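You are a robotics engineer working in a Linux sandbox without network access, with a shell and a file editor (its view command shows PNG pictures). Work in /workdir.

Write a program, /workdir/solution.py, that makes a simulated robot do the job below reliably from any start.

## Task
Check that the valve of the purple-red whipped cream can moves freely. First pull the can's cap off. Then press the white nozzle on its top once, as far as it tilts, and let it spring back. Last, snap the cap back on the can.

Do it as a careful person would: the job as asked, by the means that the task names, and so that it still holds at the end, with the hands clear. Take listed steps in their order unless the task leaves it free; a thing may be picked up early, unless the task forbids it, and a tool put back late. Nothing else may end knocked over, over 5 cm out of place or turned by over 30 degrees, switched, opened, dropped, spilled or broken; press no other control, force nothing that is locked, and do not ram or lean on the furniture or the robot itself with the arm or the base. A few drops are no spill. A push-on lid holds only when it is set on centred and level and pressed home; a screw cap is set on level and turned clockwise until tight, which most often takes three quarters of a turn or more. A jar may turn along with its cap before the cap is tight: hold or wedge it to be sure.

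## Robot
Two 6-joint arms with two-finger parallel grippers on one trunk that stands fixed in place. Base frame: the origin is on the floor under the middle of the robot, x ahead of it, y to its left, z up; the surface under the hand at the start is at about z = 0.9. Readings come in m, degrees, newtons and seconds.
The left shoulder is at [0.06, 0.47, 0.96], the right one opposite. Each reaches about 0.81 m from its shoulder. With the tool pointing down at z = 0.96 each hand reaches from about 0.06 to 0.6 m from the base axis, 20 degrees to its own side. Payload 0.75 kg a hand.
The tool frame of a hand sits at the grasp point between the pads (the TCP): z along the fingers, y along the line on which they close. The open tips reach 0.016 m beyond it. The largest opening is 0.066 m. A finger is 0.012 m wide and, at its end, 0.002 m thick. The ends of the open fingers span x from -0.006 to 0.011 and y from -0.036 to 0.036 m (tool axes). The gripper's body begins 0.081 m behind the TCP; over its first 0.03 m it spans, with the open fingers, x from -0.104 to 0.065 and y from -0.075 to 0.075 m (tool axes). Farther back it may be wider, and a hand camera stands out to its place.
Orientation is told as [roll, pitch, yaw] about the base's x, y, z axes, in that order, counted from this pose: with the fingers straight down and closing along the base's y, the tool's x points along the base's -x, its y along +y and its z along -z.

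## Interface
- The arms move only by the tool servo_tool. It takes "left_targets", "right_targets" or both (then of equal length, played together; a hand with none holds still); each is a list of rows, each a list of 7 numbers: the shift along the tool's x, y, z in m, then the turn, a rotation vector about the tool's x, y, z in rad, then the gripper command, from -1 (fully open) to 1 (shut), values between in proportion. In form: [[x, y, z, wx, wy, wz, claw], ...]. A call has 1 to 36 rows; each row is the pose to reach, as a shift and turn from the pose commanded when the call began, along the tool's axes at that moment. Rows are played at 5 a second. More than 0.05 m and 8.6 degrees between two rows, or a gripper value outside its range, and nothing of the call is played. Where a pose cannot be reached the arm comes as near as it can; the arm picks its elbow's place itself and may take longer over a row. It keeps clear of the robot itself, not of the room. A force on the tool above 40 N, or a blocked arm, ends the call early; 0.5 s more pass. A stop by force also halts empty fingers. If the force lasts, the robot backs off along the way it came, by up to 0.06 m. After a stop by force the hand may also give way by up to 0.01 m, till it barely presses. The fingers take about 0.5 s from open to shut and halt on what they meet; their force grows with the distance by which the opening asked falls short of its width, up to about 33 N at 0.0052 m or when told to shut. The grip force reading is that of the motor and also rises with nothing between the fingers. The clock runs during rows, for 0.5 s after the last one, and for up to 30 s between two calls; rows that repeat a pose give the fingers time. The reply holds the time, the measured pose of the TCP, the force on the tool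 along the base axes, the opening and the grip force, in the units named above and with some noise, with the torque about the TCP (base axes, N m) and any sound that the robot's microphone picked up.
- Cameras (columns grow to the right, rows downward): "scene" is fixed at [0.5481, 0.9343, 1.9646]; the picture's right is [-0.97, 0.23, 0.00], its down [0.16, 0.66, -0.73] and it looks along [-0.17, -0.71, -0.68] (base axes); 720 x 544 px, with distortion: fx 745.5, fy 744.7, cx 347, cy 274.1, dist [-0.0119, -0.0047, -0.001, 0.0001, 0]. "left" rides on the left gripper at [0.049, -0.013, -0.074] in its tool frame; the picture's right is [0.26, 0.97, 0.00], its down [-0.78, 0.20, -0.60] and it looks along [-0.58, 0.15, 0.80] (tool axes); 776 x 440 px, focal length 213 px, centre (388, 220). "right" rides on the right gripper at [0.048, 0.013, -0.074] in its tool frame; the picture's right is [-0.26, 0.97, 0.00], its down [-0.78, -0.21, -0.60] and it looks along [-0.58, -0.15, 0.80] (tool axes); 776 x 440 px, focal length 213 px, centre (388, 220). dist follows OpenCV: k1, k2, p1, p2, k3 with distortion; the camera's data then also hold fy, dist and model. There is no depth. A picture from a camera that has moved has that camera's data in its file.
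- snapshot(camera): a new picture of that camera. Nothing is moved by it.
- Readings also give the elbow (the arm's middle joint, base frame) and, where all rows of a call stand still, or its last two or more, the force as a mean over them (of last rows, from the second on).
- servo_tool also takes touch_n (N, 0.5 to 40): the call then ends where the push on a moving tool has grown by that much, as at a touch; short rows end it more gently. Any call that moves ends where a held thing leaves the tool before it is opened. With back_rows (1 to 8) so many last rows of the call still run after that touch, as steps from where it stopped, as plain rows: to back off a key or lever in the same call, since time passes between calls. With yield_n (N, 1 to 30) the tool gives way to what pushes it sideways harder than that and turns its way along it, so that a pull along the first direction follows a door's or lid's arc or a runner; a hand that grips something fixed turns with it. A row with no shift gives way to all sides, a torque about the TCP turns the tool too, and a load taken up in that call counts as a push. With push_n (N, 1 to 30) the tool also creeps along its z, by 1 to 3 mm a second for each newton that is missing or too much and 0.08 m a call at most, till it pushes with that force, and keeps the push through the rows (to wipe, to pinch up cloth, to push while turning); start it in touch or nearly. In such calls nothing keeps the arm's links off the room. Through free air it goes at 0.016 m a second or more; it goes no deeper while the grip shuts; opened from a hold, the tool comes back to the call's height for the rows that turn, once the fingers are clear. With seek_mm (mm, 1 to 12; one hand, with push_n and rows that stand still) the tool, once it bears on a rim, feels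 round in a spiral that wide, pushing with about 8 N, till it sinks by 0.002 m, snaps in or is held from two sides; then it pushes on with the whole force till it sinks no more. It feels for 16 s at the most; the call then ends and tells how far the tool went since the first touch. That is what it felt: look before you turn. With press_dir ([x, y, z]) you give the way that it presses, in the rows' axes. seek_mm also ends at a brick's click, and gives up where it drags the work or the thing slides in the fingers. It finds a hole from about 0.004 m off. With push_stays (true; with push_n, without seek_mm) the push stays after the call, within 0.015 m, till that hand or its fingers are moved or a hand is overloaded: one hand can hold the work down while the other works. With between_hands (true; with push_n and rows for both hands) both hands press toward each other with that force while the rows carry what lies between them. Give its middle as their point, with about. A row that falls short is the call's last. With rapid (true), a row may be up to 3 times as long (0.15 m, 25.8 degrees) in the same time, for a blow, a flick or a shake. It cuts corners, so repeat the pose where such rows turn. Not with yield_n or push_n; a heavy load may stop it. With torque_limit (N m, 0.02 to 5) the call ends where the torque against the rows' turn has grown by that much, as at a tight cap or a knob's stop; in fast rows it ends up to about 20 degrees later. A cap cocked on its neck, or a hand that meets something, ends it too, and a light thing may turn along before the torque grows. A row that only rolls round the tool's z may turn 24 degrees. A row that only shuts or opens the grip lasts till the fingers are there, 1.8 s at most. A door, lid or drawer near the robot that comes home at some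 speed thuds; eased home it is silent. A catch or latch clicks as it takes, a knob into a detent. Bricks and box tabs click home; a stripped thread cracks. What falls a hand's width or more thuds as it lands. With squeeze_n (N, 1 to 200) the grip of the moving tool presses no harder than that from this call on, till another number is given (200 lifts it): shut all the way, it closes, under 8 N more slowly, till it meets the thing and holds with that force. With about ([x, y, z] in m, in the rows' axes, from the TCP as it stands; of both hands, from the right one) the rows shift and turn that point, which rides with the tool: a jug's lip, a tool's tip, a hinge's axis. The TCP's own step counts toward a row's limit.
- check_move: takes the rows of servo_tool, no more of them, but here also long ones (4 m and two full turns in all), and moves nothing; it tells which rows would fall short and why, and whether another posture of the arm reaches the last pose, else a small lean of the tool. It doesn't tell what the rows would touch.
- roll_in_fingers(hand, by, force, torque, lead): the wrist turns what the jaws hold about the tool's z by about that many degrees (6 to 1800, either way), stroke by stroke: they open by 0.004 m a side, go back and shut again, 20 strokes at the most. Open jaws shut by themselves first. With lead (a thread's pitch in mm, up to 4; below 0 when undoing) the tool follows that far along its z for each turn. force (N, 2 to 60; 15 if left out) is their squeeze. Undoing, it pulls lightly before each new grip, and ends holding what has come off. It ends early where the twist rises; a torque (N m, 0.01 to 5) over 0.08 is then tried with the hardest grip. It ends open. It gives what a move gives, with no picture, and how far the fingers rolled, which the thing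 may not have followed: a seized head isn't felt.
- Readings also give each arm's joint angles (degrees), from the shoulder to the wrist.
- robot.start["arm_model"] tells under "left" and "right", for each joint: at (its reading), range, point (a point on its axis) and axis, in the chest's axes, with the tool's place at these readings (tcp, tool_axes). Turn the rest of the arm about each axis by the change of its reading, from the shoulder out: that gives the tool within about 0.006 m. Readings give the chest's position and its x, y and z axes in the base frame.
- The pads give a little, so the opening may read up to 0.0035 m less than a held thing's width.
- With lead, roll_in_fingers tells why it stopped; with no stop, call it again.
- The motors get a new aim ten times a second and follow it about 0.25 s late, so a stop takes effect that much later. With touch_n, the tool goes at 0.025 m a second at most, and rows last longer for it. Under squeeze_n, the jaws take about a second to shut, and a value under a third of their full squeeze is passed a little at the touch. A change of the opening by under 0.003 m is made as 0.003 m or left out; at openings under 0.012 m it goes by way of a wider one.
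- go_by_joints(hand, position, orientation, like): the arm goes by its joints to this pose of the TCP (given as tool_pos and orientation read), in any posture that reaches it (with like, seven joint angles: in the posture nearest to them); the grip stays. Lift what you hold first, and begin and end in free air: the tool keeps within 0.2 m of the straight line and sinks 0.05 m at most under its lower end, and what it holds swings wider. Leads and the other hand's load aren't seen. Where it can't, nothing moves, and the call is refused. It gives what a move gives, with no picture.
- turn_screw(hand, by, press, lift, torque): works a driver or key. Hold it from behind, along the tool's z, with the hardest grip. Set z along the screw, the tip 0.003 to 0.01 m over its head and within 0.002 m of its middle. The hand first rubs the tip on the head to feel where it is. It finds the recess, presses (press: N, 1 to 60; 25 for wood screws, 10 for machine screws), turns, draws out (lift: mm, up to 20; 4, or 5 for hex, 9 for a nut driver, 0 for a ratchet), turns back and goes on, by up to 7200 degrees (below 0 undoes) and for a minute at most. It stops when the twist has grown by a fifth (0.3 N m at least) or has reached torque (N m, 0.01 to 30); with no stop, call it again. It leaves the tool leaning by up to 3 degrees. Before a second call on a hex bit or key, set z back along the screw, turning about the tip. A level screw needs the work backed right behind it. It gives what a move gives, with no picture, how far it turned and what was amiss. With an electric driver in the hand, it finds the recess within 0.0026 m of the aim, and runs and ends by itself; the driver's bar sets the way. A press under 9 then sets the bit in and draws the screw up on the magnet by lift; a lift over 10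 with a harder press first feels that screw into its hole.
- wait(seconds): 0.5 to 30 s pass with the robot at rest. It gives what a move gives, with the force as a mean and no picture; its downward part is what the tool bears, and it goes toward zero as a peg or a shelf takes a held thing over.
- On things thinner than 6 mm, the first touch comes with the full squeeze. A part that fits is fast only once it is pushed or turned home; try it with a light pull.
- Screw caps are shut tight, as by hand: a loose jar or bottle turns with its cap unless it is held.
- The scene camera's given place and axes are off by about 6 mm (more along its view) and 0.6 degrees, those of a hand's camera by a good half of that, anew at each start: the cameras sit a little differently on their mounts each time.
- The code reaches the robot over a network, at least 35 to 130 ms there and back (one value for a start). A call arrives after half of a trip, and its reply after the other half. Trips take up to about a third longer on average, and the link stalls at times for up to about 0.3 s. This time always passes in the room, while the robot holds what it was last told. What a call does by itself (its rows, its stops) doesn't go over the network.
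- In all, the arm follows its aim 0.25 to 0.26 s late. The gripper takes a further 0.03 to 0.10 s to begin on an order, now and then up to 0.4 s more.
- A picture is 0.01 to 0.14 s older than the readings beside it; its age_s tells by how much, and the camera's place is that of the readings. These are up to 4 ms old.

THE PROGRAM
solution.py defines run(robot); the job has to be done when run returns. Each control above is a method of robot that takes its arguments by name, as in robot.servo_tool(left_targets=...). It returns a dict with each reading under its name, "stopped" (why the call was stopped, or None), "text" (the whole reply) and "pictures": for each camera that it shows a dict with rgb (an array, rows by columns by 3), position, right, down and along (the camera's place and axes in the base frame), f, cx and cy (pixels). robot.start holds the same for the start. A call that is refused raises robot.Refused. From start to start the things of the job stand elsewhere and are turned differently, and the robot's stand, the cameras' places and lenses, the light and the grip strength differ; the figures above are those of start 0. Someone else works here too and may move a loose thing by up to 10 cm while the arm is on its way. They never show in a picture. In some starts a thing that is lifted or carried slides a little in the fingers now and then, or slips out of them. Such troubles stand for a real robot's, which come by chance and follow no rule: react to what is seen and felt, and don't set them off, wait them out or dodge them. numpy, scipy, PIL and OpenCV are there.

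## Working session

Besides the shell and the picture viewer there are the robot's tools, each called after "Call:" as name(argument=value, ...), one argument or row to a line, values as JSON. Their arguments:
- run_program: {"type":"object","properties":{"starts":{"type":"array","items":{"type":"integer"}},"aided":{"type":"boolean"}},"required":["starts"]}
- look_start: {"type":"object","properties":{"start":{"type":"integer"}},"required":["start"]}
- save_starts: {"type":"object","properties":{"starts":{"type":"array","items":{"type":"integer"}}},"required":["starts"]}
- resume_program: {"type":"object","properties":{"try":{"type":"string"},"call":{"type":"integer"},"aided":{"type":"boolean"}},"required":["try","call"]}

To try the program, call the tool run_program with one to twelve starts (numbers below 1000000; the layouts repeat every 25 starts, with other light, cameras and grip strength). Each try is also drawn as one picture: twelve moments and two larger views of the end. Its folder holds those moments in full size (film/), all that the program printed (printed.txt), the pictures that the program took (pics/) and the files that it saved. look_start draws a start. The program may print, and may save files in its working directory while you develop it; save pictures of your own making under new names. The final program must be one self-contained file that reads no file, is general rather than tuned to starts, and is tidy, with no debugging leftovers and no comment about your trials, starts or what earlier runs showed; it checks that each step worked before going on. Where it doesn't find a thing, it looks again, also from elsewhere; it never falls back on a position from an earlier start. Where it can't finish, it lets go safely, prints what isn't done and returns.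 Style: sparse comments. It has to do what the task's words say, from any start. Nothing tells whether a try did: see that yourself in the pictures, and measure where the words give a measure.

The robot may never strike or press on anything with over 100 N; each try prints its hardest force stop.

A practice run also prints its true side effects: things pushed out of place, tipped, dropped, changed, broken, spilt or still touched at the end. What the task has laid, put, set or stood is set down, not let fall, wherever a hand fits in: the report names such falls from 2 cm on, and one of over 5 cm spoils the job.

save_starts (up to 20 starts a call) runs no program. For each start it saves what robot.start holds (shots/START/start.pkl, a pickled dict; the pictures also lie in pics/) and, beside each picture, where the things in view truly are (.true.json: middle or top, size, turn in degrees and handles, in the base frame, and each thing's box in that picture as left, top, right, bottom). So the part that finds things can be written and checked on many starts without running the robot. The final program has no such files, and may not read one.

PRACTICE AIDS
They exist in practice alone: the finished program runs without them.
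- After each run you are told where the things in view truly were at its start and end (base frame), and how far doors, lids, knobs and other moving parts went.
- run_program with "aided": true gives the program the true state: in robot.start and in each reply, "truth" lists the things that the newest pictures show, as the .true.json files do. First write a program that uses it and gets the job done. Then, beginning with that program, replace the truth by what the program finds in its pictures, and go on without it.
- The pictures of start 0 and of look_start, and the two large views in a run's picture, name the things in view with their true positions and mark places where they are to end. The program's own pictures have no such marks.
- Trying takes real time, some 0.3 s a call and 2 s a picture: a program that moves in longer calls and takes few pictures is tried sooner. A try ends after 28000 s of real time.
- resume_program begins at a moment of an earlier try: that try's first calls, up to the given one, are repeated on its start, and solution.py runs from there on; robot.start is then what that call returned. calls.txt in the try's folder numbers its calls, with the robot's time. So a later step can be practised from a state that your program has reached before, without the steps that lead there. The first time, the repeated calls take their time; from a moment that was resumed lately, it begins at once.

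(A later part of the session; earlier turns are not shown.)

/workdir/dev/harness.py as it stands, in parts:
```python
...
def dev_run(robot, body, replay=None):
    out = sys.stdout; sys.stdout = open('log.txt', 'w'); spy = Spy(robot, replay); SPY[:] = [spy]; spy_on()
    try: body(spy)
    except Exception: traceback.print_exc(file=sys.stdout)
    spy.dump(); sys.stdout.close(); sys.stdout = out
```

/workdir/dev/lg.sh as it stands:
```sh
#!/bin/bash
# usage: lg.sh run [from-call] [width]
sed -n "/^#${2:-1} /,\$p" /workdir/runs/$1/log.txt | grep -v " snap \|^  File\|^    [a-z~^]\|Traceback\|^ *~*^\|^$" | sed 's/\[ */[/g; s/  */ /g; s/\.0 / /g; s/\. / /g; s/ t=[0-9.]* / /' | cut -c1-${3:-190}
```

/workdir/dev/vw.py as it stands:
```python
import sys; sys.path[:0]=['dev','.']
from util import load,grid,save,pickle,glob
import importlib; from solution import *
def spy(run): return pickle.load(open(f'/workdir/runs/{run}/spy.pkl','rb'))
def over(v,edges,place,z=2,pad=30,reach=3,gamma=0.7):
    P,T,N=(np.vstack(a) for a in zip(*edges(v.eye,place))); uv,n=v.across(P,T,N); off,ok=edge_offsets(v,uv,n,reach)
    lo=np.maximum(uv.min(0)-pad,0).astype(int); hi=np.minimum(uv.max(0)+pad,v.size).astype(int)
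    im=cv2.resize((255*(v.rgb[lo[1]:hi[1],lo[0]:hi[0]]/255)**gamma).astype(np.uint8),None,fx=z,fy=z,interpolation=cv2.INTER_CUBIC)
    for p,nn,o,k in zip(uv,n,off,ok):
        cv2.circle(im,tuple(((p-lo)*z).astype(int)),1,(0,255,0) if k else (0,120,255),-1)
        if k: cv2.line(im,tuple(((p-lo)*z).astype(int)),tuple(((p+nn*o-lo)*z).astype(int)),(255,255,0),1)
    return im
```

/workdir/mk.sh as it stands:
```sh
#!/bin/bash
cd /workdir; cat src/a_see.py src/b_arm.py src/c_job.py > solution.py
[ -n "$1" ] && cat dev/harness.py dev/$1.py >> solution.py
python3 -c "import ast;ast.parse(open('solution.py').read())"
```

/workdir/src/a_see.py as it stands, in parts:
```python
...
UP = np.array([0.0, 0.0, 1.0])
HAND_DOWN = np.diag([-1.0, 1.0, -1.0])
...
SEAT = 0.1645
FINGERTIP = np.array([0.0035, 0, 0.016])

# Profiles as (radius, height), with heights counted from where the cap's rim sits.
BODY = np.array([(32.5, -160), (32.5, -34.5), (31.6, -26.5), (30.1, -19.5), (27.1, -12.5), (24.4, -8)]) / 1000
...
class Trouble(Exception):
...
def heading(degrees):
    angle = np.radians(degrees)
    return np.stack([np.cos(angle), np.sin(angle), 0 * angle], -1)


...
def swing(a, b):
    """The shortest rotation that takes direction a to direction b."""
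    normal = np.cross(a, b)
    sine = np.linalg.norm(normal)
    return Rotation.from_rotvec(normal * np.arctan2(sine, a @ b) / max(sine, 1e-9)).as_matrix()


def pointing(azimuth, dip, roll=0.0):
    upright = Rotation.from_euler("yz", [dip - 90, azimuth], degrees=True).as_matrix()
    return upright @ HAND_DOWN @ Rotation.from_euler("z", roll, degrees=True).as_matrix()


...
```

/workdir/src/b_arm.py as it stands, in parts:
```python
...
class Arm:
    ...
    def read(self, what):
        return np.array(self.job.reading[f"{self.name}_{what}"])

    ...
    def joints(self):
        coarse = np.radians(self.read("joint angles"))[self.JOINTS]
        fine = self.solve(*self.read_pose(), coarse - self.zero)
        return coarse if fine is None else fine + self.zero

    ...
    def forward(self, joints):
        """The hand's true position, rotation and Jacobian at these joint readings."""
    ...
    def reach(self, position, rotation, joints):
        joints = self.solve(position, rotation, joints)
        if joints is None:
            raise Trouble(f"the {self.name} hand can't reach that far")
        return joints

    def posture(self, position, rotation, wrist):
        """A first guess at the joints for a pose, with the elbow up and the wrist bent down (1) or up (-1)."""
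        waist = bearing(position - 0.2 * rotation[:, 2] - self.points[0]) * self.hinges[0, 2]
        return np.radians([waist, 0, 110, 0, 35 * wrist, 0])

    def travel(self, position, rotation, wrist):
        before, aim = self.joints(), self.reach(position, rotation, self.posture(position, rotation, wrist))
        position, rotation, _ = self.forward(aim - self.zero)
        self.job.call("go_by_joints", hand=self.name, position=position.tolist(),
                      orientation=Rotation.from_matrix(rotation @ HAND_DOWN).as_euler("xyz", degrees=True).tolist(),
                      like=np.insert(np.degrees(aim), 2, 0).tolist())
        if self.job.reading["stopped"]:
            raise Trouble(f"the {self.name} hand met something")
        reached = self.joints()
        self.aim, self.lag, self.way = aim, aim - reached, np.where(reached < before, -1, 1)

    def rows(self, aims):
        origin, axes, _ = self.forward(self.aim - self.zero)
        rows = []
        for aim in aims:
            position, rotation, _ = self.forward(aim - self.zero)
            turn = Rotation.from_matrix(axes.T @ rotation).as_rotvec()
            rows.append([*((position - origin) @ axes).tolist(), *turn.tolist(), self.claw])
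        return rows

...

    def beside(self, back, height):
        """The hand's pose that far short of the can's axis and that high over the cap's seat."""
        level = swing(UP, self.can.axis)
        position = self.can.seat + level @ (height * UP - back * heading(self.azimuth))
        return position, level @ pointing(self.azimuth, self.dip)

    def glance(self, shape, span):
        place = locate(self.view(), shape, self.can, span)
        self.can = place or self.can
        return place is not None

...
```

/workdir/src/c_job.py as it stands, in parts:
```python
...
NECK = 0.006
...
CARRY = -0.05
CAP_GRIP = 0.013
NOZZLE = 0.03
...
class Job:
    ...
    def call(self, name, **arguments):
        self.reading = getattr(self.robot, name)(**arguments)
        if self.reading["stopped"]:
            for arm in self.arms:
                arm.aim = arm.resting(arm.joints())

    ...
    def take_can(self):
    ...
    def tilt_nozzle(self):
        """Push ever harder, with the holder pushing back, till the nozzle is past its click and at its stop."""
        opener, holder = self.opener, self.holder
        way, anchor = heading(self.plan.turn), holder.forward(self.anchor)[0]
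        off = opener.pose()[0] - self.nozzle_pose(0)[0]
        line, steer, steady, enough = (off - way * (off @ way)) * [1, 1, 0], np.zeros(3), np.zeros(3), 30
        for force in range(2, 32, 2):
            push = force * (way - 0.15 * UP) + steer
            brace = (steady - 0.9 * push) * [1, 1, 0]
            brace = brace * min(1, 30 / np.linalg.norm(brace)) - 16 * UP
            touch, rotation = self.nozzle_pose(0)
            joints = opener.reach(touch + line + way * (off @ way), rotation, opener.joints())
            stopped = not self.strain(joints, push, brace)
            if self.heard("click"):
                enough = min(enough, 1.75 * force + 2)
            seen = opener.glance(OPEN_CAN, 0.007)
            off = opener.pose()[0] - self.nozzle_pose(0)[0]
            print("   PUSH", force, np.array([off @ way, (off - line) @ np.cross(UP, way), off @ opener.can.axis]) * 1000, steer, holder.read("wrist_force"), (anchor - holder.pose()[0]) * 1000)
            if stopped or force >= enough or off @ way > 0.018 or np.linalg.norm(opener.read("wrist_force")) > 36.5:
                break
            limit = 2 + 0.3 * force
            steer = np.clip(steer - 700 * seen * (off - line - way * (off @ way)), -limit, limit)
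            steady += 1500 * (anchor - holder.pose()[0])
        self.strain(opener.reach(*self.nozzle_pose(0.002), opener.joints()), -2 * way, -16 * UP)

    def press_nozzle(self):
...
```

Call:
run_program(
  starts=[0,1,2,3,4,5,17,22],
  aided=true,
)

```text
start 0: the program ran to its end; ended at 10 s after 7 calls; force stops 0; side effects: none; picture: runs/020_start0/film.png
truly, at the start (base frame, m): whipped cream can middle [0.446, -0.182, 0.984], turned -17.0 degrees; can cap middle [0.446, -0.182, 1.088], turned -17.0 degrees; measuring jug middle [0.375, 0.69, 0.972], turned -80.0 degrees; kitchen scale tare button middle [0.498, 0.599, 0.919], slid to -0.0 (shut 0.0, open 0.002); kitchen scale middle [0.58, 0.66, 0.909], turned -86.0 degrees; stemless glass middle [0.67, 0.44, 0.96], turned -92.0 degrees
truly, at the end (base frame, m): whipped cream can middle [0.446, -0.182, 0.984], turned -17.0 degrees; can cap middle [0.446, -0.182, 1.088], turned -17.0 degrees; banana slice middle [0.685, -0.148, 0.937], turned 74.0 degrees; banana slice middle [0.716, -0.176, 0.939], turned -150.0 degrees; banana slice middle [0.697, -0.119, 0.934], turned -38.0 degrees; banana slice middle [0.716, -0.146, 0.931], turned 46.0 degrees; banana slice middle [0.717, -0.098, 0.931], turned -120.0 degrees; banana slice middle [0.747, -0.171, 0.932], turned 129.0 degrees; vanilla wafer middle [0.767, 0.01, 1.005], turned -92.0 degrees; banana slice middle [0.751, -0.059, 0.936], turned 159.0 degrees; embossed plate middle [0.752, -0.124, 0.929], turned -78.0 degrees; glass of banana pudding middle [0.765, 0.023, 0.98], turned -92.0 degrees; banana slice middle [0.776, -0.181, 0.934], turned -65.0 degrees; banana slice middle [0.778, -0.148, 0.946],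 turned -93.0 degrees; banana slice middle [0.776, -0.15, 0.939], turned -176.0 degrees; banana slice middle [0.768, -0.118, 0.939], turned 99.0 degrees
truly, parts that move: kitchen scale tare button slides from 0 (shut) to 2 (open) mm: -0 at the start, -0 to -0 on the way, -0 at the end

start 1: the program ran to its end; ended at 81 s after 73 calls; force stops 0; side effects: cream can tipped; cream can was pushed out of place; cream can is still touched; cream can/cap is still touched; picture: runs/020_start1/film.png
truly, at the start (base frame, m): whipped cream can middle [0.443, -0.074, 0.984], turned -116.0 degrees; can cap middle [0.443, -0.074, 1.088], turned -116.0 degrees; measuring jug middle [0.375, 0.64, 0.972], turned -80.0 degrees; kitchen scale tare button middle [0.498, 0.549, 0.919], slid to -0.0 (shut 0.0, open 0.002); kitchen scale middle [0.58, 0.61, 0.909], turned -86.0 degrees; stemless glass middle [0.67, 0.39, 0.96], turned -92.0 degrees
truly, at the end (base frame, m): whipped cream can middle [0.44, -0.074, 0.982], turned -106.0 degrees; cream nozzle middle [0.4, -0.131, 1.053], turned to 0.0 degrees (shut 0.0, open 14.0); can cap middle [0.422, -0.1, 1.113], turned -117.0 degrees; valve stem middle [0.406, -0.122, 1.042], turned to 0.0 degrees (shut -14.0, open 14.0); banana slice middle [0.685, -0.198, 0.937], turned 74.0 degrees; banana slice middle [0.697, -0.169, 0.934], turned -38.0 degrees; banana slice middle [0.717, -0.148, 0.931], turned -120.0 degrees; banana slice middle [0.716, -0.196, 0.931], turned 46.0 degrees; banana slice middle [0.751, -0.109, 0.936], turned 159.0 degrees; banana slice middle [0.716, -0.226, 0.939], turned -150.0 degrees; glass of banana pudding middle [0.765, -0.027, 0.98], turned -92.0 degrees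; embossed plate middle [0.752, -0.174, 0.929], turned -78.0 degrees; banana slice middle [0.768, -0.168, 0.939], turned 99.0 degrees; banana slice middle [0.747, -0.221, 0.932], turned 129.0 degrees; banana slice middle [0.78, -0.104, 0.94], turned -10.0 degrees; banana slice middle [0.776, -0.134, 0.932], turned 74.0 degrees
truly, parts that move: kitchen scale tare button slides from 0 (shut) to 2 (open) mm: -0 at the start, -0 to -0 on the way, -0 at the end; cream nozzle turns from 0 (shut) to 14 (open) degrees: 0 at the start, 0 to 12.1 on the way, 0 at the end; valve stem turns from -14 (shut) to 14 (open) degrees: 0 at the start, -2.3 to 7.5 on the way, 0 at the end

start 2: the program ran to its end; ended at 100 s after 91 calls; force stops 0; side effects: none; picture: runs/020_start2/film.png
truly, at the start (base frame, m): whipped cream can middle [0.438, -0.126, 0.984], turned -76.0 degrees; can cap middle [0.438, -0.126, 1.088], turned -76.0 degrees; measuring jug middle [0.375, 0.64, 0.972], turned -80.0 degrees; kitchen scale tare button middle [0.498, 0.549, 0.919], slid to -0.0 (shut 0.0, open 0.002); kitchen scale middle [0.58, 0.61, 0.909], turned -86.0 degrees; stemless glass middle [0.67, 0.39, 0.96], turned -92.0 degrees
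truly, at the end (base frame, m): whipped cream can middle [0.438, -0.125, 0.984], turned -75.0 degrees; can cap middle [0.438, -0.125, 1.088], turned -74.0 degrees; banana slice middle [0.697, -0.169, 0.934], turned -38.0 degrees; banana slice middle [0.685, -0.198, 0.937], turned 74.0 degrees; banana slice middle [0.717, -0.148, 0.931], turned -120.0 degrees; glass of banana pudding middle [0.765, -0.027, 0.98], turned -92.0 degrees; banana slice middle [0.751, -0.109, 0.936], turned 159.0 degrees; banana slice middle [0.716, -0.196, 0.931], turned 46.0 degrees; banana slice middle [0.716, -0.226, 0.939], turned -150.0 degrees; embossed plate middle [0.752, -0.174, 0.929], turned -78.0 degrees; banana slice middle [0.78, -0.104, 0.94], turned -10.0 degrees; banana slice middle [0.776, -0.134, 0.932], turned 74.0 degrees; banana slice middle [0.768, -0.168, 0.939], turned 99.0 degrees; banana slice middle [0.747, -0.221, 0.932], turned 129.0 degrees; banana slice middle [0.778, -0.166, 0.94], turned -81.0 degrees; banana slice middle [0.788, -0.166, 0.94], turned -81.0 degrees
truly, parts that move: kitchen scale tare button slides from 0 (shut) to 2 (open) mm: -0 at the start, -0 to -0 on the way, -0 at the end; cream nozzle turns from 0 (shut) to 14 (open) degrees: 0 at the start, 0 to 14 on the way, -0 at the end; valve stem turns from -14 (shut) to 14 (open) degrees: -0 at the start, -3.7 to -0 on the way, 0 at the end

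start 3: the program ran to its end; ended at 78 s after 72 calls; force stops 0; side effects: cream can is still touched; cream can/cap is still touched; picture: runs/020_start3/film.png
truly, at the start (base frame, m): whipped cream can middle [0.55, -0.02, 0.984], turned -132.0 degrees; can cap middle [0.55, -0.02, 1.088], turned -132.0 degrees
truly, at the end (base frame, m): whipped cream can middle [0.538, -0.033, 0.989], turned -132.0 degrees; cream nozzle middle [0.524, -0.049, 1.086], turned to 0.0 degrees (shut 0.0, open 14.0); can cap middle [0.543, -0.028, 1.11], turned -132.0 degrees; valve stem middle [0.526, -0.047, 1.071], turned to -0.0 degrees (shut -14.0, open 14.0); banana slice middle [0.885, -0.048, 0.937], turned 74.0 degrees; banana slice middle [0.897, -0.019, 0.934], turned -38.0 degrees; banana slice middle [0.916, -0.076, 0.939], turned -150.0 degrees; banana slice middle [0.917, 0.002, 0.931], turned -120.0 degrees; banana slice middle [0.916, -0.046, 0.931], turned 46.0 degrees; banana slice middle [0.947, -0.071, 0.932], turned 129.0 degrees; embossed plate middle [0.952, -0.025, 0.929], turned -78.0 degrees; banana slice middle [0.951, 0.041, 0.936], turned 159.0 degrees; banana slice middle [0.968, -0.018, 0.939], turned 99.0 degrees; banana slice middle [0.976, -0.05, 0.939], turned -176.0 degrees; banana slice middle [0.978, -0.049, 0.946], turned -93.0 degrees; banana slice middle [0.975, -0.05, 0.931], turned 101.0 degrees
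truly, parts that move: cream nozzle turns from 0 (shut) to 14 (open) degrees: -0 at the start, -0 to 14 on the way, 0 at the end; valve stem turns from -14 (shut) to 14 (open) degrees: -0 at the start, -2.6 to -0 on the way, -0 at the end

start 4: the program ran to its end; ended at 107 s after 90 calls; force stops 0; side effects: none; picture: runs/020_start4/film.png
truly, at the start (base frame, m): whipped cream can middle [0.392, 0.021, 0.984], turned 73.0 degrees; can cap middle [0.392, 0.021, 1.088], turned 73.0 degrees
truly, at the end (base frame, m): whipped cream can middle [0.39, 0.021, 0.984], turned 74.0 degrees; can cap middle [0.39, 0.021, 1.088], turned 73.0 degrees; banana slice middle [0.685, -0.048, 0.937], turned 74.0 degrees; banana slice middle [0.697, -0.019, 0.934], turned -38.0 degrees; banana slice middle [0.716, -0.076, 0.939], turned -150.0 degrees; banana slice middle [0.716, -0.046, 0.931], turned 46.0 degrees; banana slice middle [0.717, 0.002, 0.931], turned -120.0 degrees; banana slice middle [0.747, -0.071, 0.932], turned 129.0 degrees; embossed plate middle [0.752, -0.024, 0.929], turned -78.0 degrees; banana slice middle [0.751, 0.041, 0.936], turned 159.0 degrees; banana slice middle [0.768, -0.018, 0.939], turned 99.0 degrees; banana slice middle [0.778, -0.048, 0.946], turned -93.0 degrees; banana slice middle [0.776, -0.05, 0.939], turned -176.0 degrees; banana slice middle [0.775, -0.05, 0.931], turned 101.0 degrees; banana slice middle [0.777, -0.08, 0.934], turned -65.0 degrees; banana slice middle [0.778, -0.016, 0.94], turned -81.0 degrees
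truly, parts that move: cream nozzle turns from 0 (shut) to 14 (open) degrees: 0 at the start, 0 to 14 on the way, 0 at the end; valve stem turns from -14 (shut) to 14 (open) degrees: 0 at the start, -2.1 to 0.8 on the way, 0 at the end

start 5: the program ran to its end; ended at 102 s after 84 calls; force stops 0; side effects: none; picture: runs/020_start5/film.png
truly, at the start (base frame, m): whipped cream can middle [0.405, 0.076, 0.984], turned 124.0 degrees; can cap middle [0.405, 0.076, 1.088], turned 124.0 degrees; stand mixer beater middle [0.72, -0.56, 1.031], turned to 0.0 degrees (shut 0.0, open 180.0)
truly, at the end (base frame, m): whipped cream can middle [0.403, 0.075, 0.984], turned 118.0 degrees; can cap middle [0.403, 0.075, 1.088], turned 115.0 degrees
truly, parts that move: stand mixer beater turns from 0 (shut) to 180 (open) degrees: 0 at the start, 0 to 0 on the way, 0 at the end; cream nozzle turns from 0 (shut) to 14 (open) degrees: 0 at the start, 0 to 13.4 on the way, 0 at the end; valve stem turns from -14 (shut) to 14 (open) degrees: 0 at the start, -0.7 to 0 on the way, -0 at the end

start 17: the program ran to its end; ended at 117 s after 92 calls; force stops 0; side effects: none; picture: runs/020_start17/film.png
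truly, at the start (base frame, m): whipped cream can middle [0.598, 0.012, 0.984], turned -92.0 degrees; can cap middle [0.598, 0.012, 1.088], turned -92.0 degrees
truly, at the end (base frame, m): whipped cream can middle [0.597, 0.012, 0.984], turned -91.0 degrees; can cap middle [0.597, 0.012, 1.088], turned -92.0 degrees; banana slice middle [0.835, 0.002, 0.937], turned 74.0 degrees; banana slice middle [0.866, -0.026, 0.939], turned -150.0 degrees; banana slice middle [0.847, 0.031, 0.934], turned -38.0 degrees; banana slice middle [0.866, 0.004, 0.931], turned 46.0 degrees; banana slice middle [0.867, 0.052, 0.931], turned -120.0 degrees; banana slice middle [0.897, -0.021, 0.932], turned 129.0 degrees; embossed plate middle [0.902, 0.026, 0.929], turned -78.0 degrees; banana slice middle [0.927, -0.03, 0.934], turned -65.0 degrees; banana slice middle [0.928, 0.002, 0.946], turned -93.0 degrees; banana slice middle [0.926, 0.0, 0.939], turned -176.0 degrees; banana slice middle [0.918, 0.032, 0.939], turned 99.0 degrees; banana slice middle [0.925, 0.0, 0.931], turned 101.0 degrees; banana slice middle [0.901, 0.091, 0.936], turned 159.0 degrees; banana slice middle [0.928, 0.034, 0.94], turned -81.0 degrees
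truly, parts that move: cream nozzle turns from 0 (shut) to 14 (open) degrees: -0 at the start, -0 to 14 on the way, 0 at the end; valve stem turns from -14 (shut) to 14 (open) degrees: -0 at the start, -0 to 3.8 on the way, 0 at the end

start 22: the program ran to its end; ended at 11 s after 7 calls; force stops 0; side effects: none; picture: runs/020_start22/film.png
truly, at the start (base frame, m): whipped cream can middle [0.497, -0.067, 0.984], turned -177.0 degrees; can cap middle [0.497, -0.067, 1.088], turned -177.0 degrees; measuring jug middle [0.375, 0.64, 0.972], turned -80.0 degrees; kitchen scale tare button middle [0.498, 0.549, 0.919], slid to -0.0 (shut 0.0, open 0.002); kitchen scale middle [0.58, 0.61, 0.909], turned -86.0 degrees; stemless glass middle [0.67, 0.39, 0.96], turned -92.0 degrees
truly, at the end (base frame, m): whipped cream can middle [0.497, -0.067, 0.984], turned -177.0 degrees; can cap middle [0.497, -0.067, 1.088], turned -177.0 degrees; banana slice middle [0.685, -0.198, 0.937], turned 74.0 degrees; banana slice middle [0.697, -0.169, 0.934], turned -38.0 degrees; banana slice middle [0.717, -0.148, 0.931], turned -120.0 degrees; banana slice middle [0.716, -0.196, 0.931], turned 46.0 degrees; banana slice middle [0.716, -0.226, 0.939], turned -150.0 degrees; banana slice middle [0.751, -0.109, 0.936], turned 159.0 degrees; embossed plate middle [0.752, -0.174, 0.929], turned -78.0 degrees; banana slice middle [0.747, -0.221, 0.932], turned 129.0 degrees; glass of banana pudding middle [0.765, -0.027, 0.98], turned -92.0 degrees; banana slice middle [0.768, -0.168, 0.939], turned 99.0 degrees; banana slice middle [0.778, -0.166, 0.94], turned -81.0 degrees; banana slice middle [0.776, -0.134, 0.932], turned 74.0 degrees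; banana slice middle [0.778, -0.198, 0.946], turned -93.0 degrees; banana slice middle [0.78, -0.104, 0.94], turned -10.0 degrees
truly, parts that move: kitchen scale tare button slides from 0 (shut) to 2 (open) mm: -0 at the start, -0 to -0 on the way, -0 at the end
```

```bash
cd /workdir && for s in 0 22; do tail -n 12 runs/020_start$s/log.txt | grep -v "^  File\|~^" | tail -n 3 | cut -c1-170; done; cat > dev/pr.sh <<'E'
#!/bin/bash
# press phase
grep -h "PLAN\|tilt_nozzle \|PUSH\|Lost\|Trouble" /workdir/runs/$1/log.txt | sed 's/\[ */[/g; s/  */ /g; s/\.0 / /g; s/\. / /g; s/ t=[0-9.]* / /; s/press_nozzle.tilt_nozzle //; s/p=\[[^]]*\] //; s/op=[0-9.]* //; s/cap=.*noz/noz/' | awk '/^#/{printf "%s",$0; next}{print}' | cut -c1-200
E
chmod +x dev/pr.sh; dev/pr.sh 020_start1; dev/pr.sh 020_start3; dev/pr.sh 020_start5
```

```text
Refused: it found no way there; nothing moved
Refused: it found no way there; nothing moved
 PLAN turn=-114 holder=right cost=2.3 side=-1 shift=False askew=13 [0.1 54.2 0 ] [0.1 54.2 0 ] [1 -54.8 34 ] [0.6 -46.8 28 ]
#41 l F=[-4 7 -5] can=[443 -75 984]/0/-117 noz=1.4,1  PUSH 2 [0.5 -1.7 0 ] [0 0 0.] [0.9 -1.1 12.6] [-0.1 0.3 0.4]
#43 l F=[-10 17 -8] can=[443 -75 984]/0/-117 noz=1.8,0.4  PUSH 4 [1.1 -2.4 1.1] [1.1 -0.5 -0 ] [-0.5 -5.4 14.7] [-0.1 0.3 0.3]
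#45 l F=[-8 17 -4] can=[442 -74 984]/0/-117 noz=2.4,0.2  PUSH 6 [2.5 -2.2 2.5] [2.7 -1.2 -0.8] [-2.4 -5.8 15.1] [0.3 0.1 0.3]
#47 l F=[-6 18 3] can=[442 -75 984]/0/-117 noz=4.3,-1.1  PUSH 8 [2.3 -0.4 0.2] [3.8 -1.8 -2.6] [0.5 -9.8 13.9] [-0.1 0.1 0.4]
#49 l F=[-6 23 -1] can=[442 -74 984]/0/-117 noz=5.8,-2.3  PUSH 10 [3.6 1 -0.6] [4.1 -1.9 -2.7] [-5.2 -12.9 14.9] [-0.1 0 0.4]
#51 l F=[0 14 6] can=[442 -74 984]/0/-116 noz=7.5,-1.7  PUSH 12 [4.6 1.1 -0.9] [3.5 -1.7 -2.3] [-4.5 -13 14.9] [-0 -0.3 0.3]
#53 l F=[7 9 9] can=[441 -75 984]/1/-115 noz=9.1,-1.1 ['heard: click']  PUSH 14 [5.3 0.4 -0.6] [2.7 -1.3 -1.6] [-8 -15.6 15.3] [0.4 -0.7 0.5]
#55 l F=[-4 28 -2] can=[440 -75 985]/1/-114 noz=10.1,0.6  PUSH 16 [6.3 -0.9 -0.5] [2.5 -1.2 -1.2] [-2.6 -11.6 16.4] [1.3 -0.9 0.8]
#57 l F=[-4 30 -2] can=[440 -76 985]/2/-114 noz=12.1,1.7  PUSH 18 [7.1 -1.2 -0.4] [3.1 -1.5 -0.8] [-8.4 -13.9 16.6] [1.2 -0.7 1 ]
#59 l F=[-2 24 0] can=[434 -81 987]/7/-111 noz=9.2,5.1  PUSH 20 [6.3 -1 -4.6] [3.8 -1.8 -0.3] [-6.4 -14.1 14.1] [1.6 -1.8 3.6]
#61 l F=[-1 30 -5] can=[435 -81 988]/10/-111 noz=9.3,7.5  PUSH 22 [11.8 -4.6 5.7] [4.5 -2.1 3.3] [-11.4 -16.7 13.4] [1.1 -1.3 3.4]
#63 l F=[-10 22 -8] can=[440 -72 983]/43/-106 noz=0.0,0  PUSH 24 [57.3 -24.2 -6.1] [7.4 -3.4 0.6] [-3.9 -4 8.5] [1.9 -3.1 14.5]
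#65 l F=[11 -21 2] can=[441 -73 983]/44/-106 noz=0.0,0  raise Lost("the can isn't where it was")
<run_path>.Lost: the can isn't where it was
 PLAN turn=-129 holder=right cost=4.6 side=-1 shift=False askew=-4 [0.1 50.4 0 ] [0.1 50.4 0 ] [1.9 -45.2 26 ] [2.4 -45.2 28 ]
#45 l F=[8 -5 4] can=[550 -21 984]/0/-132 noz=1.0,-0.3  PUSH 2 [0.3 -0.2 0.5] [0 0 0.] [1.7 1.3 14.8] [-0.3 0.3 0.7]
#47 l F=[1 4 -1] can=[550 -21 984]/0/-132 noz=3.4,-1  PUSH 4 [1.9 -0 0.4] [0.1 -0.1 -0.3] [-0.1 -3.4 15 ] [-0.4 0.3 0.7]
#49 l F=[14 -3 8] can=[550 -21 984]/0/-132 noz=5.7,-1.5  PUSH 6 [3.2 0.5 0.3] [0.1 -0.1 -0.6] [1.1 -3.6 14.9] [-0.4 0.3 0.6]
#51 l F=[13 -1 8] can=[550 -21 984]/0/-132 noz=7.6,-2  PUSH 8 [4.4 0.9 0.4] [-0.2 0.1 -0.8] [-1.2 -5.6 14.8] [-0.5 0.3 0.7]
#53 l F=[22 -7 13] can=[549 -21 984]/0/-132 noz=9.9,-2.6 ['heard: click']  PUSH 10 [5.5 1 0.3] [-0.6 0.5 -1.1] [-2.4 -6.8 14 ] [-0.3 0.2 0.7]
#55 l F=[12 6 6] can=[549 -21 984]/0/-132 noz=12.3,-1.8  PUSH 12 [7 0.3 0.2] [-1.2 1 -1.3] [-3.7 -7.7 14.3] [-0.3 0.2 0.7]
#57 l F=[0 17 1] can=[549 -21 984]/0/-131 noz=14.0,-1.1  PUSH 14 [7.8 0.3 0.1] [-1.3 1.1 -1.4] [-5.3 -11.6 13.9] [-0.2 -0 0.7]
#59 l F=[10 9 6] can=[547 -23 985]/2/-132 noz=14.0,-2.2  PUSH 16 [7.2 1 -1.5] [-1.5 1.2 -1.4] [-6.3 -12.8 13.9] [0.2 -0.5 1.5]
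#61 l F=[26 0 12] can=[546 -23 985]/3/-132 noz=14.0,-2.6  PUSH 18 [7.7 0.8 -1 ] [-2 1.7 -0.1] [-5 -7.9 15.2] [0.5 -0.4 1.9]
#63 l F=[16 0 6] can=[538 -32 989]/13/-132 noz=10.5,-0.5  PUSH 20 [36.7 -2.3 -0.4] [-2.5 2 0.8] [-9.2 -10.6 14.2] [1.7 -1.3 6.6]
#65 l F=[8 -7 2] can=[538 -33 989]/13/-132 noz=0.0,-0  raise Lost("the can isn't where it was")
<run_path>.Lost: the can isn't where it was
 PLAN turn=129 holder=left cost=0.6 side=1 shift=False askew=-1 [0 -49.3 0 ] [0 -49.3 0 ] [0.3 58.1 34 ] [0.3 50.1 28 ]
#41 r F=[2 1 0] can=[405 77 984]/0/125 noz=2.1,-0.3  PUSH 2 [0.7 0.4 0.6] [0 0 0.] [1 -0.5 14.2] [-0.7 -1.3 0.5]
#43 r F=[5 2 4] can=[405 77 984]/0/124 noz=4.7,-0.4  PUSH 4 [2.5 0.4 1.1] [0.2 0.2 -0.4] [0.8 1.3 15.8] [-0.4 -1.2 0.5]
#45 r F=[-2 -13 -2] can=[405 77 984]/0/124 noz=6.6,-0.7  PUSH 6 [3.8 0.5 0.9] [0.4 0.4 -1.1] [0 7.8 15.1] [-0.3 -1.1 0.5]
#47 r F=[6 -3 8] can=[405 77 984]/0/124 noz=8.9,-0.3 ['heard: click']  PUSH 8 [5.1 0.1 1 ] [0.7 0.6 -1.8] [-5 11 14.7] [-0.1 -0.9 0.5]
#49 r F=[7 -9 8] can=[405 77 984]/0/124 noz=9.2,-0  PUSH 10 [5.5 -0 1.1] [0.7 0.6 -2.5] [-3.1 13.5 14 ] [-0.2 -0.9 0.5]
#51 r F=[5 -14 6] can=[404 77 984]/0/124 noz=11.6,-0.2  PUSH 12 [6.6 0.2 1 ] [0.7 0.6 -3.2] [-2.7 14.5 12 ] [0.1 -0.7 0.4]
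#53 r F=[15 -1 17] can=[404 77 984]/0/124 noz=13.4,-0.3  PUSH 14 [7.4 -0.1 0.5] [0.8 0.6 -3.9] [-1.4 16.1 12.2] [0.1 -0.7 0.5]
#55 r F=[8 -12 10] can=[399 78 986]/4/119 noz=13.4,-0.5  PUSH 16 [7.4 -1.2 -1.6] [0.7 0.6 -4.2] [-3.2 16.3 12.8] [2.9 1.6 0.6]
#57 r F=[12 18 3] can=[400 78 986]/4/119 noz=0.0,-0 
```

```bash
cd /workdir && cat > dev/held.py <<'E'
import sys; sys.path[:0]=['dev','.']
from vw import *
np.set_printoptions(precision=1,suppress=True,linewidth=200)
L=spy(sys.argv[1]); h=sys.argv[2]
for n in range(int(sys.argv[3]),min(int(sys.argv[4])+1,len(L))):
    o=L[n]
    if h+'_tool_pos' not in o: continue
    T={t['name']:t for t in o.get('truth',[])}
    if 'whipped cream can' not in T or 'valve stem' not in T: continue
    c,p=np.array(T['whipped cream can']['centre']),np.array(T['valve stem']['pivot'])
    R=Rotation.from_euler('xyz',o[h+'_orientation'],True).as_matrix()@HAND_DOWN
    print(n,(c+(p-c)*43/83-o[h+'_tool_pos'])@R*1000,'base',(c-(p-c))*1000,o[h+'_opening'],o[h+'_grip_force'],np.array(o[h+'_wrist_force'])@R,T['cream nozzle']['now'])
E
python3 dev/held.py 020_start1 right 49 63; python3 dev/held.py 020_start3 right 55 63;  python3 dev/held.py 020_start5 left 51 57; python3 dev/held.py 012_start15 right 59 77 | awk 'NR%2==1'; for s in 0 22; do grep "^#\|PLAN" runs/020_start$s/log.txt | grep -v snap | cut -c1-140 | tail -n 4; done
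```

```text
49 [-1.2 -9.9 -4.5] base [442. -74. 901.] 0.0628 31.2 [-14.6  -3.6 -13.7] 5.8
51 [ -1.1 -10.4  -5.2] base [442. -73. 901.] 0.0628 30.8 [-14.6  -4.2 -13.4] 7.5
53 [ -1.8 -10.3  -7. ] base [442. -74. 900.] 0.062 28.1 [-15.   -2.8 -17.6] 9.1
55 [ -2.5 -10.6  -7.7] base [441. -73. 902.] 0.0616 27.2 [-16.1  -5.  -11.2] 10.1
57 [ -2.7 -11.2  -8.8] base [441. -73. 902.] 0.0616 26.9 [-16.3  -1.4 -16.5] 12.1
59 [ -7.   -9.9 -21.1] base [440. -72. 904.] 0.0592 26.4 [-13.7  -3.1 -15.5] 9.2
61 [ -7.3 -10.3 -22.7] base [443. -68. 906.] 0.059 31.7 [-13.   -0.4 -20.5] 9.3
63 [ -0.9 -10.1 -35.3] base [473. -25. 923.] 0.0586 30.9 [-8.3  0.8 -5.9] 0.0
55 [2.8 2.9 2.7] base [549. -21. 901.] 0.063 33.0 [-14.4  -1.7  -8.2] 12.3
57 [2.8 2.6 2.7] base [549. -21. 901.] 0.0628 32.7 [-14.   -3.  -12.2] 14.0
59 [ 1.   2.8 -2. ] base [550. -21. 902.] 0.0615 28.8 [-14.   -3.1 -13.8] 14.0
61 [ 0.6  3.1 -2.9] base [549. -20. 902.] 0.0615 28.0 [-15.2  -0.9  -9.3] 14.0
63 [ -6.9   2.5 -22.6] base [551. -18. 908.] 0.058 32.0 [-14.1   0.5 -14.2] 10.5
51 [2.7 3.  2.2] base [404.  77. 901.] 0.064 32.9 [-12.1   7.5 -12.6] 11.6
53 [2.6 3.  2.2] base [404.  77. 901.] 0.064 33.4 [-12.3   9.6 -12.9] 13.4
55 [ 0.4  2.9 -4.3] base [403.  75. 903.] 0.0614 31.9 [-12.8   8.4 -14.3] 13.4
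57 [ 0.5  2.4 -3.9] base [404.  74. 903.] 0.0614 31.4 [-15.8  -0.4   7.2] 0.0
#2 survey/travel l t=2.4 p=[ 361.6  -53.9 1113.3] F=[-11  19  -8] op=66.0 can=[ 446 -182  984]/0/-17.0 cap=[ 446 -182 1088]/0/-17.0   
#4 survey/travel r t=6.2 p=[ 313.2 -287.6 1117.9] F=[6 8 9] op=66.0 can=[ 446 -182  984]/0/-17.0 cap=[ 446 -182 1088]/0/-17.0   
     PLAN turn=-15 holder=left cost=2.8 side=-1 shift=False askew=5 [  1.8 -59.7 -10. ] [  1.8 -59.7 -10. ] [ 0.1 36.4 42. ] [ 0.7 60.4 38. 
#6 take_can/travel r t=9.9 p=[ 360.8 -239.9 1094.3] F=[-2 -3  3] op=66.0 can=[ 446 -182  984]/0/-17.0 cap=[ 446 -182 1088]/0/-17.0   
#2 survey/travel l t=2.6 p=[ 391.6   60.6 1115.7] F=[-11  13  -7] op=65.9 can=[497 -67 984]/0/-177.0 cap=[ 497  -67 1088]/0/-177.0   
#4 survey/travel r t=6.5 p=[ 377.7 -173.7 1112.3] F=[10 10  7] op=65.9 can=[497 -67 984]/0/-177.0 cap=[ 497  -67 1088]/0/-177.0   
     PLAN turn=-174 holder=left cost=5.0 side=1 shift=False askew=23 [  0.3 -57.7 -10. ] [  0.3 -57.7 -10. ] [ 0.1 43.1 34. ] [ 2.4 83.1 28.
#6 take_can/travel r t=10.4 p=[ 424.1 -130.  1096.7] F=[1 2 8] op=65.9 can=[497 -67 984]/0/-177.0 cap=[ 497  -67 1088]/0/-177.0   
```

```bash
cd /workdir && grep -h PLAN runs/020*/log.txt | cut -c1-150 | sed 's/  */ /g'; cat > dev/x2.py <<'E'
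def body(robot):
    j = Job(robot)
    try: j.take_can()
    except robot.Refused as e: print('REFUSED', e)
    h = j.holder
    print(np.degrees(h.joints()))
    for back, height, dip in ((0.1, NECK, -10), (0.1, NECK, -5), (0.13, NECK, -10), (0.1, 0.03, -10), (0.1, NECK, 0), (0.1, NECK, -10)):
        h.dip = dip; pose = h.beside(back, height)
        print(back, height, dip, np.degrees(h.reach(*pose, h.posture(*pose, -1))))
        try: h.travel(*pose, -1)
        except robot.Refused as e: print('REFUSED', e)
def run(robot): dev_run(robot, body)
E
./mk.sh x2
```

```text
 PLAN turn=-15 holder=left cost=2.8 side=-1 shift=False askew=5 [ 1.8 -59.7 -10. ] [ 1.8 -59.7 -10. ] [ 0.1 36.4 42. ] [ 0.7 60.4 38. ]
 PLAN turn=-114 holder=right cost=2.3 side=-1 shift=False askew=13 [ 0.1 54.2 0. ] [ 0.1 54.2 0. ] [ 1. -54.8 34. ] [ 0.6 -46.8 28. ]
 PLAN turn=-93 holder=right cost=4.9 side=-1 shift=[-30. 40. 0.] askew=14 [ 2. 65.8 0. ] [ 0.6 61.7 0. ] [ 1. -47. 26.] [ 0.6 -31. 28. 
 PLAN turn=-70 holder=left cost=1.9 side=-1 shift=False askew=-16 [ 0.5 -73.7 0. ] [ 0.5 -73.7 0. ] [ 0.1 41.9 42. ] [ 0.3 25.9 38. ]
 PLAN turn=-174 holder=left cost=5.0 side=1 shift=False askew=23 [ 0.3 -57.7 -10. ] [ 0.3 -57.7 -10. ] [ 0.1 43.1 34. ] [ 2.4 83.1 28. ]
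 PLAN turn=-129 holder=right cost=4.6 side=-1 shift=False askew=-4 [ 0.1 50.4 0. ] [ 0.1 50.4 0. ] [ 1.9 -45.2 26. ] [ 2.4 -45.2 28. ]
 PLAN turn=81 holder=right cost=4.1 side=1 shift=False askew=22 [ 0.5 72.1 0. ] [ 0.5 72.1 0. ] [ 0.1 -53.1 42. ] [ 1.3 -21.1 38. ]
 PLAN turn=129 holder=left cost=0.6 side=1 shift=False askew=-1 [ 0. -49.3 0. ] [ 0. -49.3 0. ] [ 0.3 58.1 34. ] [ 0.3 50.1 28. ]
```

Call:
run_program(
  starts=[22],
)

```text
start 22: the program ran to its end; ended at 17 s after 13 calls; force stops 0; side effects: none; picture: runs/021_start22/film.png
truly, at the start (base frame, m): whipped cream can middle [0.497, -0.067, 0.984], turned -177.0 degrees; can cap middle [0.497, -0.067, 1.088], turned -177.0 degrees; measuring jug middle [0.375, 0.64, 0.972], turned -80.0 degrees; kitchen scale tare button middle [0.498, 0.549, 0.919], slid to -0.0 (shut 0.0, open 0.002); kitchen scale middle [0.58, 0.61, 0.909], turned -86.0 degrees; stemless glass middle [0.67, 0.39, 0.96], turned -92.0 degrees
truly, at the end (base frame, m): whipped cream can middle [0.497, -0.067, 0.984], turned -177.0 degrees; can cap middle [0.497, -0.067, 1.088], turned -177.0 degrees; banana slice middle [0.685, -0.198, 0.937], turned 74.0 degrees; banana slice middle [0.697, -0.169, 0.934], turned -38.0 degrees; banana slice middle [0.717, -0.148, 0.931], turned -120.0 degrees; glass of banana pudding middle [0.765, -0.027, 0.98], turned -92.0 degrees; banana slice middle [0.716, -0.196, 0.931], turned 46.0 degrees; banana slice middle [0.716, -0.226, 0.939], turned -150.0 degrees; banana slice middle [0.751, -0.109, 0.936], turned 159.0 degrees; embossed plate middle [0.752, -0.174, 0.929], turned -78.0 degrees; banana slice middle [0.747, -0.221, 0.932], turned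 129.0 degrees; banana slice middle [0.768, -0.168, 0.939], turned 99.0 degrees; banana slice middle [0.78, -0.104, 0.94], turned -10.0 degrees; banana slice middle [0.778, -0.166, 0.94], turned -81.0 degrees; banana slice middle [0.776, -0.134, 0.932], turned 74.0 degrees; banana slice middle [0.778, -0.198, 0.946], turned -93.0 degrees
truly, parts that move: kitchen scale tare button slides from 0 (shut) to 2 (open) mm: -0 at the start, -0 to -0 on the way, -0 at the end
```

```bash
cd /workdir && dev/lg.sh 021_start22 6 150
```

```text
#6 take_can/travel r p=[424.4 -130.6 1096.2] F=[4 1 8] op=65.9 
REFUSED it found no way there; nothing moved
[51.1 6.6 81 -0.1 49.7 0.1]
0.1 0.006 -10 [39.7 22.2 108 -16.3 -52 22.1]
REFUSED it found no way there; nothing moved
0.1 0.006 -5 [39.6 19.9 107.7 -19.5 -45 25.1]
#7 body/travel l p=[482 55.6 1055.2] F=[3 -3 7] op=65.9 
0.13 0.006 -10 [38.3 18.2 114.9 -17.1 -55.1 22 ]
#8 body/travel l p=[470.8 80.9 1037.4] F=[11 -11 -5] op=65.9 
0.1 0.03 -10 [39.7 19.5 106.8 -17.5 -48.5 24.1]
#9 body/travel l p=[484.5 61.4 1068.8] F=[-9 9 -1] op=65.9 
0.1 0.006 0 [39.5 17.9 106.9 -24 -37.9 29.3]
#10 body/travel l p=[483.4 56.3 1029.9] F=[0 0 -10] op=65.9 
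0.1 0.006 -10 [39.7 22.2 108 -16.3 -52 22.1]
#11 body/travel l p=[486.2 59.6 1055.6] F=[4 -2 7] op=65.9 
```

```bash
cd /workdir && python3 - <<'E'
a=open('src/a_see.py').read()
a=a.replace("FINGERTIP = np.array([0.0035, 0, 0.016])\n","FINGERTIP = np.array([0.0035, 0, 0.016])\nPAD = np.array([0.002, 0, 0.007])\n")
open('src/a_see.py','w').write(a)
b=open('src/b_arm.py').read()
i=b.index('    def travel(self'); j=b.index('    def rows(')
b=b[:i]+'''    def go(self, aim):
        before, (position, rotation, _) = self.joints(), self.forward(aim - self.zero)
        self.job.call("go_by_joints", hand=self.name, position=position.tolist(),
                      orientation=Rotation.from_matrix(rotation @ HAND_DOWN).as_euler("xyz", degrees=True).tolist(),
                      like=np.insert(np.degrees(aim), 2, 0).tolist())
        if self.job.reading["stopped"]:
            raise Trouble(f"the {self.name} hand met something")
        reached = self.joints()
        self.aim, self.lag, self.way = aim, aim - reached, np.where(reached < before, -1, 1)

    def travel(self, position, rotation, wrist):
        aim = self.reach(position, rotation, self.posture(position, rotation, wrist))
        try:
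            self.go(aim)
        except self.job.robot.Refused:
            self.go(0.75 * aim + 0.25 * self.joints())
            self.go(aim)

'''+b[j:]
i=b.index('    def beside(self'); j=b.index('    def glance(')
b=b[:i]+'''    def beside(self, back, height):
        """The pose with the pads that far short of the can's axis and that high over the cap's seat."""
        level = swing(UP, self.can.axis)
        rotation = level @ pointing(self.azimuth, self.dip)
        return self.can.seat + level @ (height * UP - back * heading(self.azimuth)) - rotation @ PAD, rotation

'''+b[j:]
open('src/b_arm.py','w').write(b)
c=open('src/c_job.py').read()
c=c.replace("CAP_GRIP = 0.013","CAP_GRIP = 0.011").replace("push = force * (way - 0.15 * UP) + steer","push = force * (way - 0.2 * UP) + steer")
open('src/c_job.py','w').write(c)
E
./mk.sh x1
```

```text
(no output)
```

Call:
run_program(
  starts=[0,1,3,22],
  aided=true,
)

```text
start 0: the program ran to its end; ended at 111 s after 103 calls; force stops 0; side effects: none; picture: runs/022_start0/film.png
truly, at the start (base frame, m): whipped cream can middle [0.446, -0.182, 0.984], turned -17.0 degrees; can cap middle [0.446, -0.182, 1.088], turned -17.0 degrees; measuring jug middle [0.375, 0.69, 0.972], turned -80.0 degrees; kitchen scale tare button middle [0.498, 0.599, 0.919], slid to -0.0 (shut 0.0, open 0.002); kitchen scale middle [0.58, 0.66, 0.909], turned -86.0 degrees; stemless glass middle [0.67, 0.44, 0.96], turned -92.0 degrees
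truly, at the end (base frame, m): whipped cream can middle [0.445, -0.181, 0.984], turned -17.0 degrees; can cap middle [0.445, -0.181, 1.088], turned -19.0 degrees; banana slice middle [0.685, -0.148, 0.937], turned 74.0 degrees; banana slice middle [0.697, -0.119, 0.934], turned -38.0 degrees; banana slice middle [0.717, -0.098, 0.931], turned -120.0 degrees; banana slice middle [0.716, -0.146, 0.931], turned 46.0 degrees; banana slice middle [0.716, -0.176, 0.939], turned -150.0 degrees; banana slice middle [0.751, -0.059, 0.936], turned 159.0 degrees; embossed plate middle [0.752, -0.124, 0.929], turned -78.0 degrees; banana slice middle [0.747, -0.171, 0.932], turned 129.0 degrees; vanilla wafer middle [0.767, 0.01, 1.005], turned -92.0 degrees; banana slice middle [0.768, -0.118, 0.939], turned 99.0 degrees; glass of banana pudding middle [0.765, 0.023, 0.98], turned -92.0 degrees; banana slice middle [0.776, -0.084, 0.932], turned 74.0 degrees; banana slice middle [0.778, -0.116, 0.94], turned -81.0 degrees; banana slice middle [0.778, -0.148, 0.946], turned -93.0 degrees
truly, parts that move: kitchen scale tare button slides from 0 (shut) to 2 (open) mm: -0 at the start, -0 to -0 on the way, -0 at the end; cream nozzle turns from 0 (shut) to 14 (open) degrees: -0 at the start, -0 to 14 on the way, -0 at the end; valve stem turns from -14 (shut) to 14 (open) degrees: -0 at the start, -4.8 to 0.1 on the way, 0 at the end

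start 1: the program ran to its end; ended at 108 s after 94 calls; force stops 0; side effects: none; picture: runs/022_start1/film.png
truly, at the start (base frame, m): whipped cream can middle [0.443, -0.074, 0.984], turned -116.0 degrees; can cap middle [0.443, -0.074, 1.088], turned -116.0 degrees; measuring jug middle [0.375, 0.64, 0.972], turned -80.0 degrees; kitchen scale tare button middle [0.498, 0.549, 0.919], slid to -0.0 (shut 0.0, open 0.002); kitchen scale middle [0.58, 0.61, 0.909], turned -86.0 degrees; stemless glass middle [0.67, 0.39, 0.96], turned -92.0 degrees
truly, at the end (base frame, m): whipped cream can middle [0.444, -0.074, 0.984], turned -117.0 degrees; can cap middle [0.444, -0.074, 1.088], turned -118.0 degrees; banana slice middle [0.685, -0.198, 0.937], turned 74.0 degrees; banana slice middle [0.697, -0.169, 0.934], turned -38.0 degrees; banana slice middle [0.717, -0.148, 0.931], turned -120.0 degrees; banana slice middle [0.716, -0.226, 0.939], turned -150.0 degrees; banana slice middle [0.716, -0.196, 0.931], turned 46.0 degrees; banana slice middle [0.747, -0.221, 0.932], turned 129.0 degrees; banana slice middle [0.751, -0.109, 0.936], turned 159.0 degrees; embossed plate middle [0.752, -0.174, 0.929], turned -78.0 degrees; glass of banana pudding middle [0.765, -0.027, 0.98], turned -92.0 degrees; banana slice middle [0.768, -0.168, 0.939], turned 99.0 degrees; banana slice middle [0.778, -0.198, 0.946], turned -93.0 degrees; banana slice middle [0.778, -0.166, 0.94], turned -81.0 degrees; banana slice middle [0.776, -0.2, 0.939], turned -176.0 degrees; banana slice middle [0.776, -0.134, 0.932], turned 74.0 degrees
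truly, parts that move: kitchen scale tare button slides from 0 (shut) to 2 (open) mm: -0 at the start, -0 to -0 on the way, -0 at the end; cream nozzle turns from 0 (shut) to 14 (open) degrees: -0 at the start, -0 to 14 on the way, 0 at the end; valve stem turns from -14 (shut) to 14 (open) degrees: -0 at the start, -3.8 to 0.6 on the way, -0 at the end

start 3: the program ran to its end; ended at 96 s after 86 calls; force stops 0; side effects: none; picture: runs/022_start3/film.png
truly, at the start (base frame, m): whipped cream can middle [0.55, -0.02, 0.984], turned -132.0 degrees; can cap middle [0.55, -0.02, 1.088], turned -132.0 degrees
truly, at the end (base frame, m): whipped cream can middle [0.55, -0.02, 0.984], turned -132.0 degrees; can cap middle [0.55, -0.02, 1.088], turned -131.0 degrees; banana slice middle [0.885, -0.048, 0.937], turned 74.0 degrees; banana slice middle [0.897, -0.019, 0.934], turned -38.0 degrees
truly, parts that move: cream nozzle turns from 0 (shut) to 14 (open) degrees: 0 at the start, 0 to 14 on the way, 0 at the end; valve stem turns from -14 (shut) to 14 (open) degrees: -0 at the start, -2.8 to -0 on the way, -0 at the end

start 22: the program ran to its end; ended at 100 s after 83 calls; force stops 0; side effects: none; picture: runs/022_start22/film.png
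truly, at the start (base frame, m): whipped cream can middle [0.497, -0.067, 0.984], turned -177.0 degrees; can cap middle [0.497, -0.067, 1.088], turned -177.0 degrees; measuring jug middle [0.375, 0.64, 0.972], turned -80.0 degrees; kitchen scale tare button middle [0.498, 0.549, 0.919], slid to -0.0 (shut 0.0, open 0.002); kitchen scale middle [0.58, 0.61, 0.909], turned -86.0 degrees; stemless glass middle [0.67, 0.39, 0.96], turned -92.0 degrees
truly, at the end (base frame, m): whipped cream can middle [0.497, -0.067, 0.984], turned -177.0 degrees; can cap middle [0.497, -0.067, 1.088], turned -169.0 degrees; banana slice middle [0.685, -0.198, 0.937], turned 74.0 degrees; banana slice middle [0.697, -0.169, 0.934], turned -38.0 degrees; banana slice middle [0.717, -0.148, 0.931], turned -120.0 degrees; banana slice middle [0.716, -0.226, 0.939], turned -150.0 degrees; banana slice middle [0.716, -0.196, 0.931], turned 46.0 degrees; glass of banana pudding middle [0.765, -0.027, 0.98], turned -92.0 degrees; banana slice middle [0.751, -0.109, 0.936], turned 159.0 degrees; banana slice middle [0.747, -0.221, 0.932], turned 129.0 degrees; embossed plate middle [0.752, -0.174, 0.929], turned -78.0 degrees; banana slice middle [0.768, -0.168, 0.939], turned 99.0 degrees; banana slice middle [0.778, -0.198, 0.946], turned -93.0 degrees; banana slice middle [0.778, -0.166, 0.94], turned -81.0 degrees; banana slice middle [0.776, -0.2, 0.939], turned -176.0 degrees; banana slice middle [0.776, -0.134, 0.932], turned 74.0 degrees
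truly, parts that move: kitchen scale tare button slides from 0 (shut) to 2 (open) mm: -0 at the start, -0 to -0 on the way, -0 at the end; cream nozzle turns from 0 (shut) to 14 (open) degrees: -0 at the start, -0 to 14 on the way, -0 at the end; valve stem turns from -14 (shut) to 14 (open) degrees: 0 at the start, 0 to 2.1 on the way, 0 at the end
```

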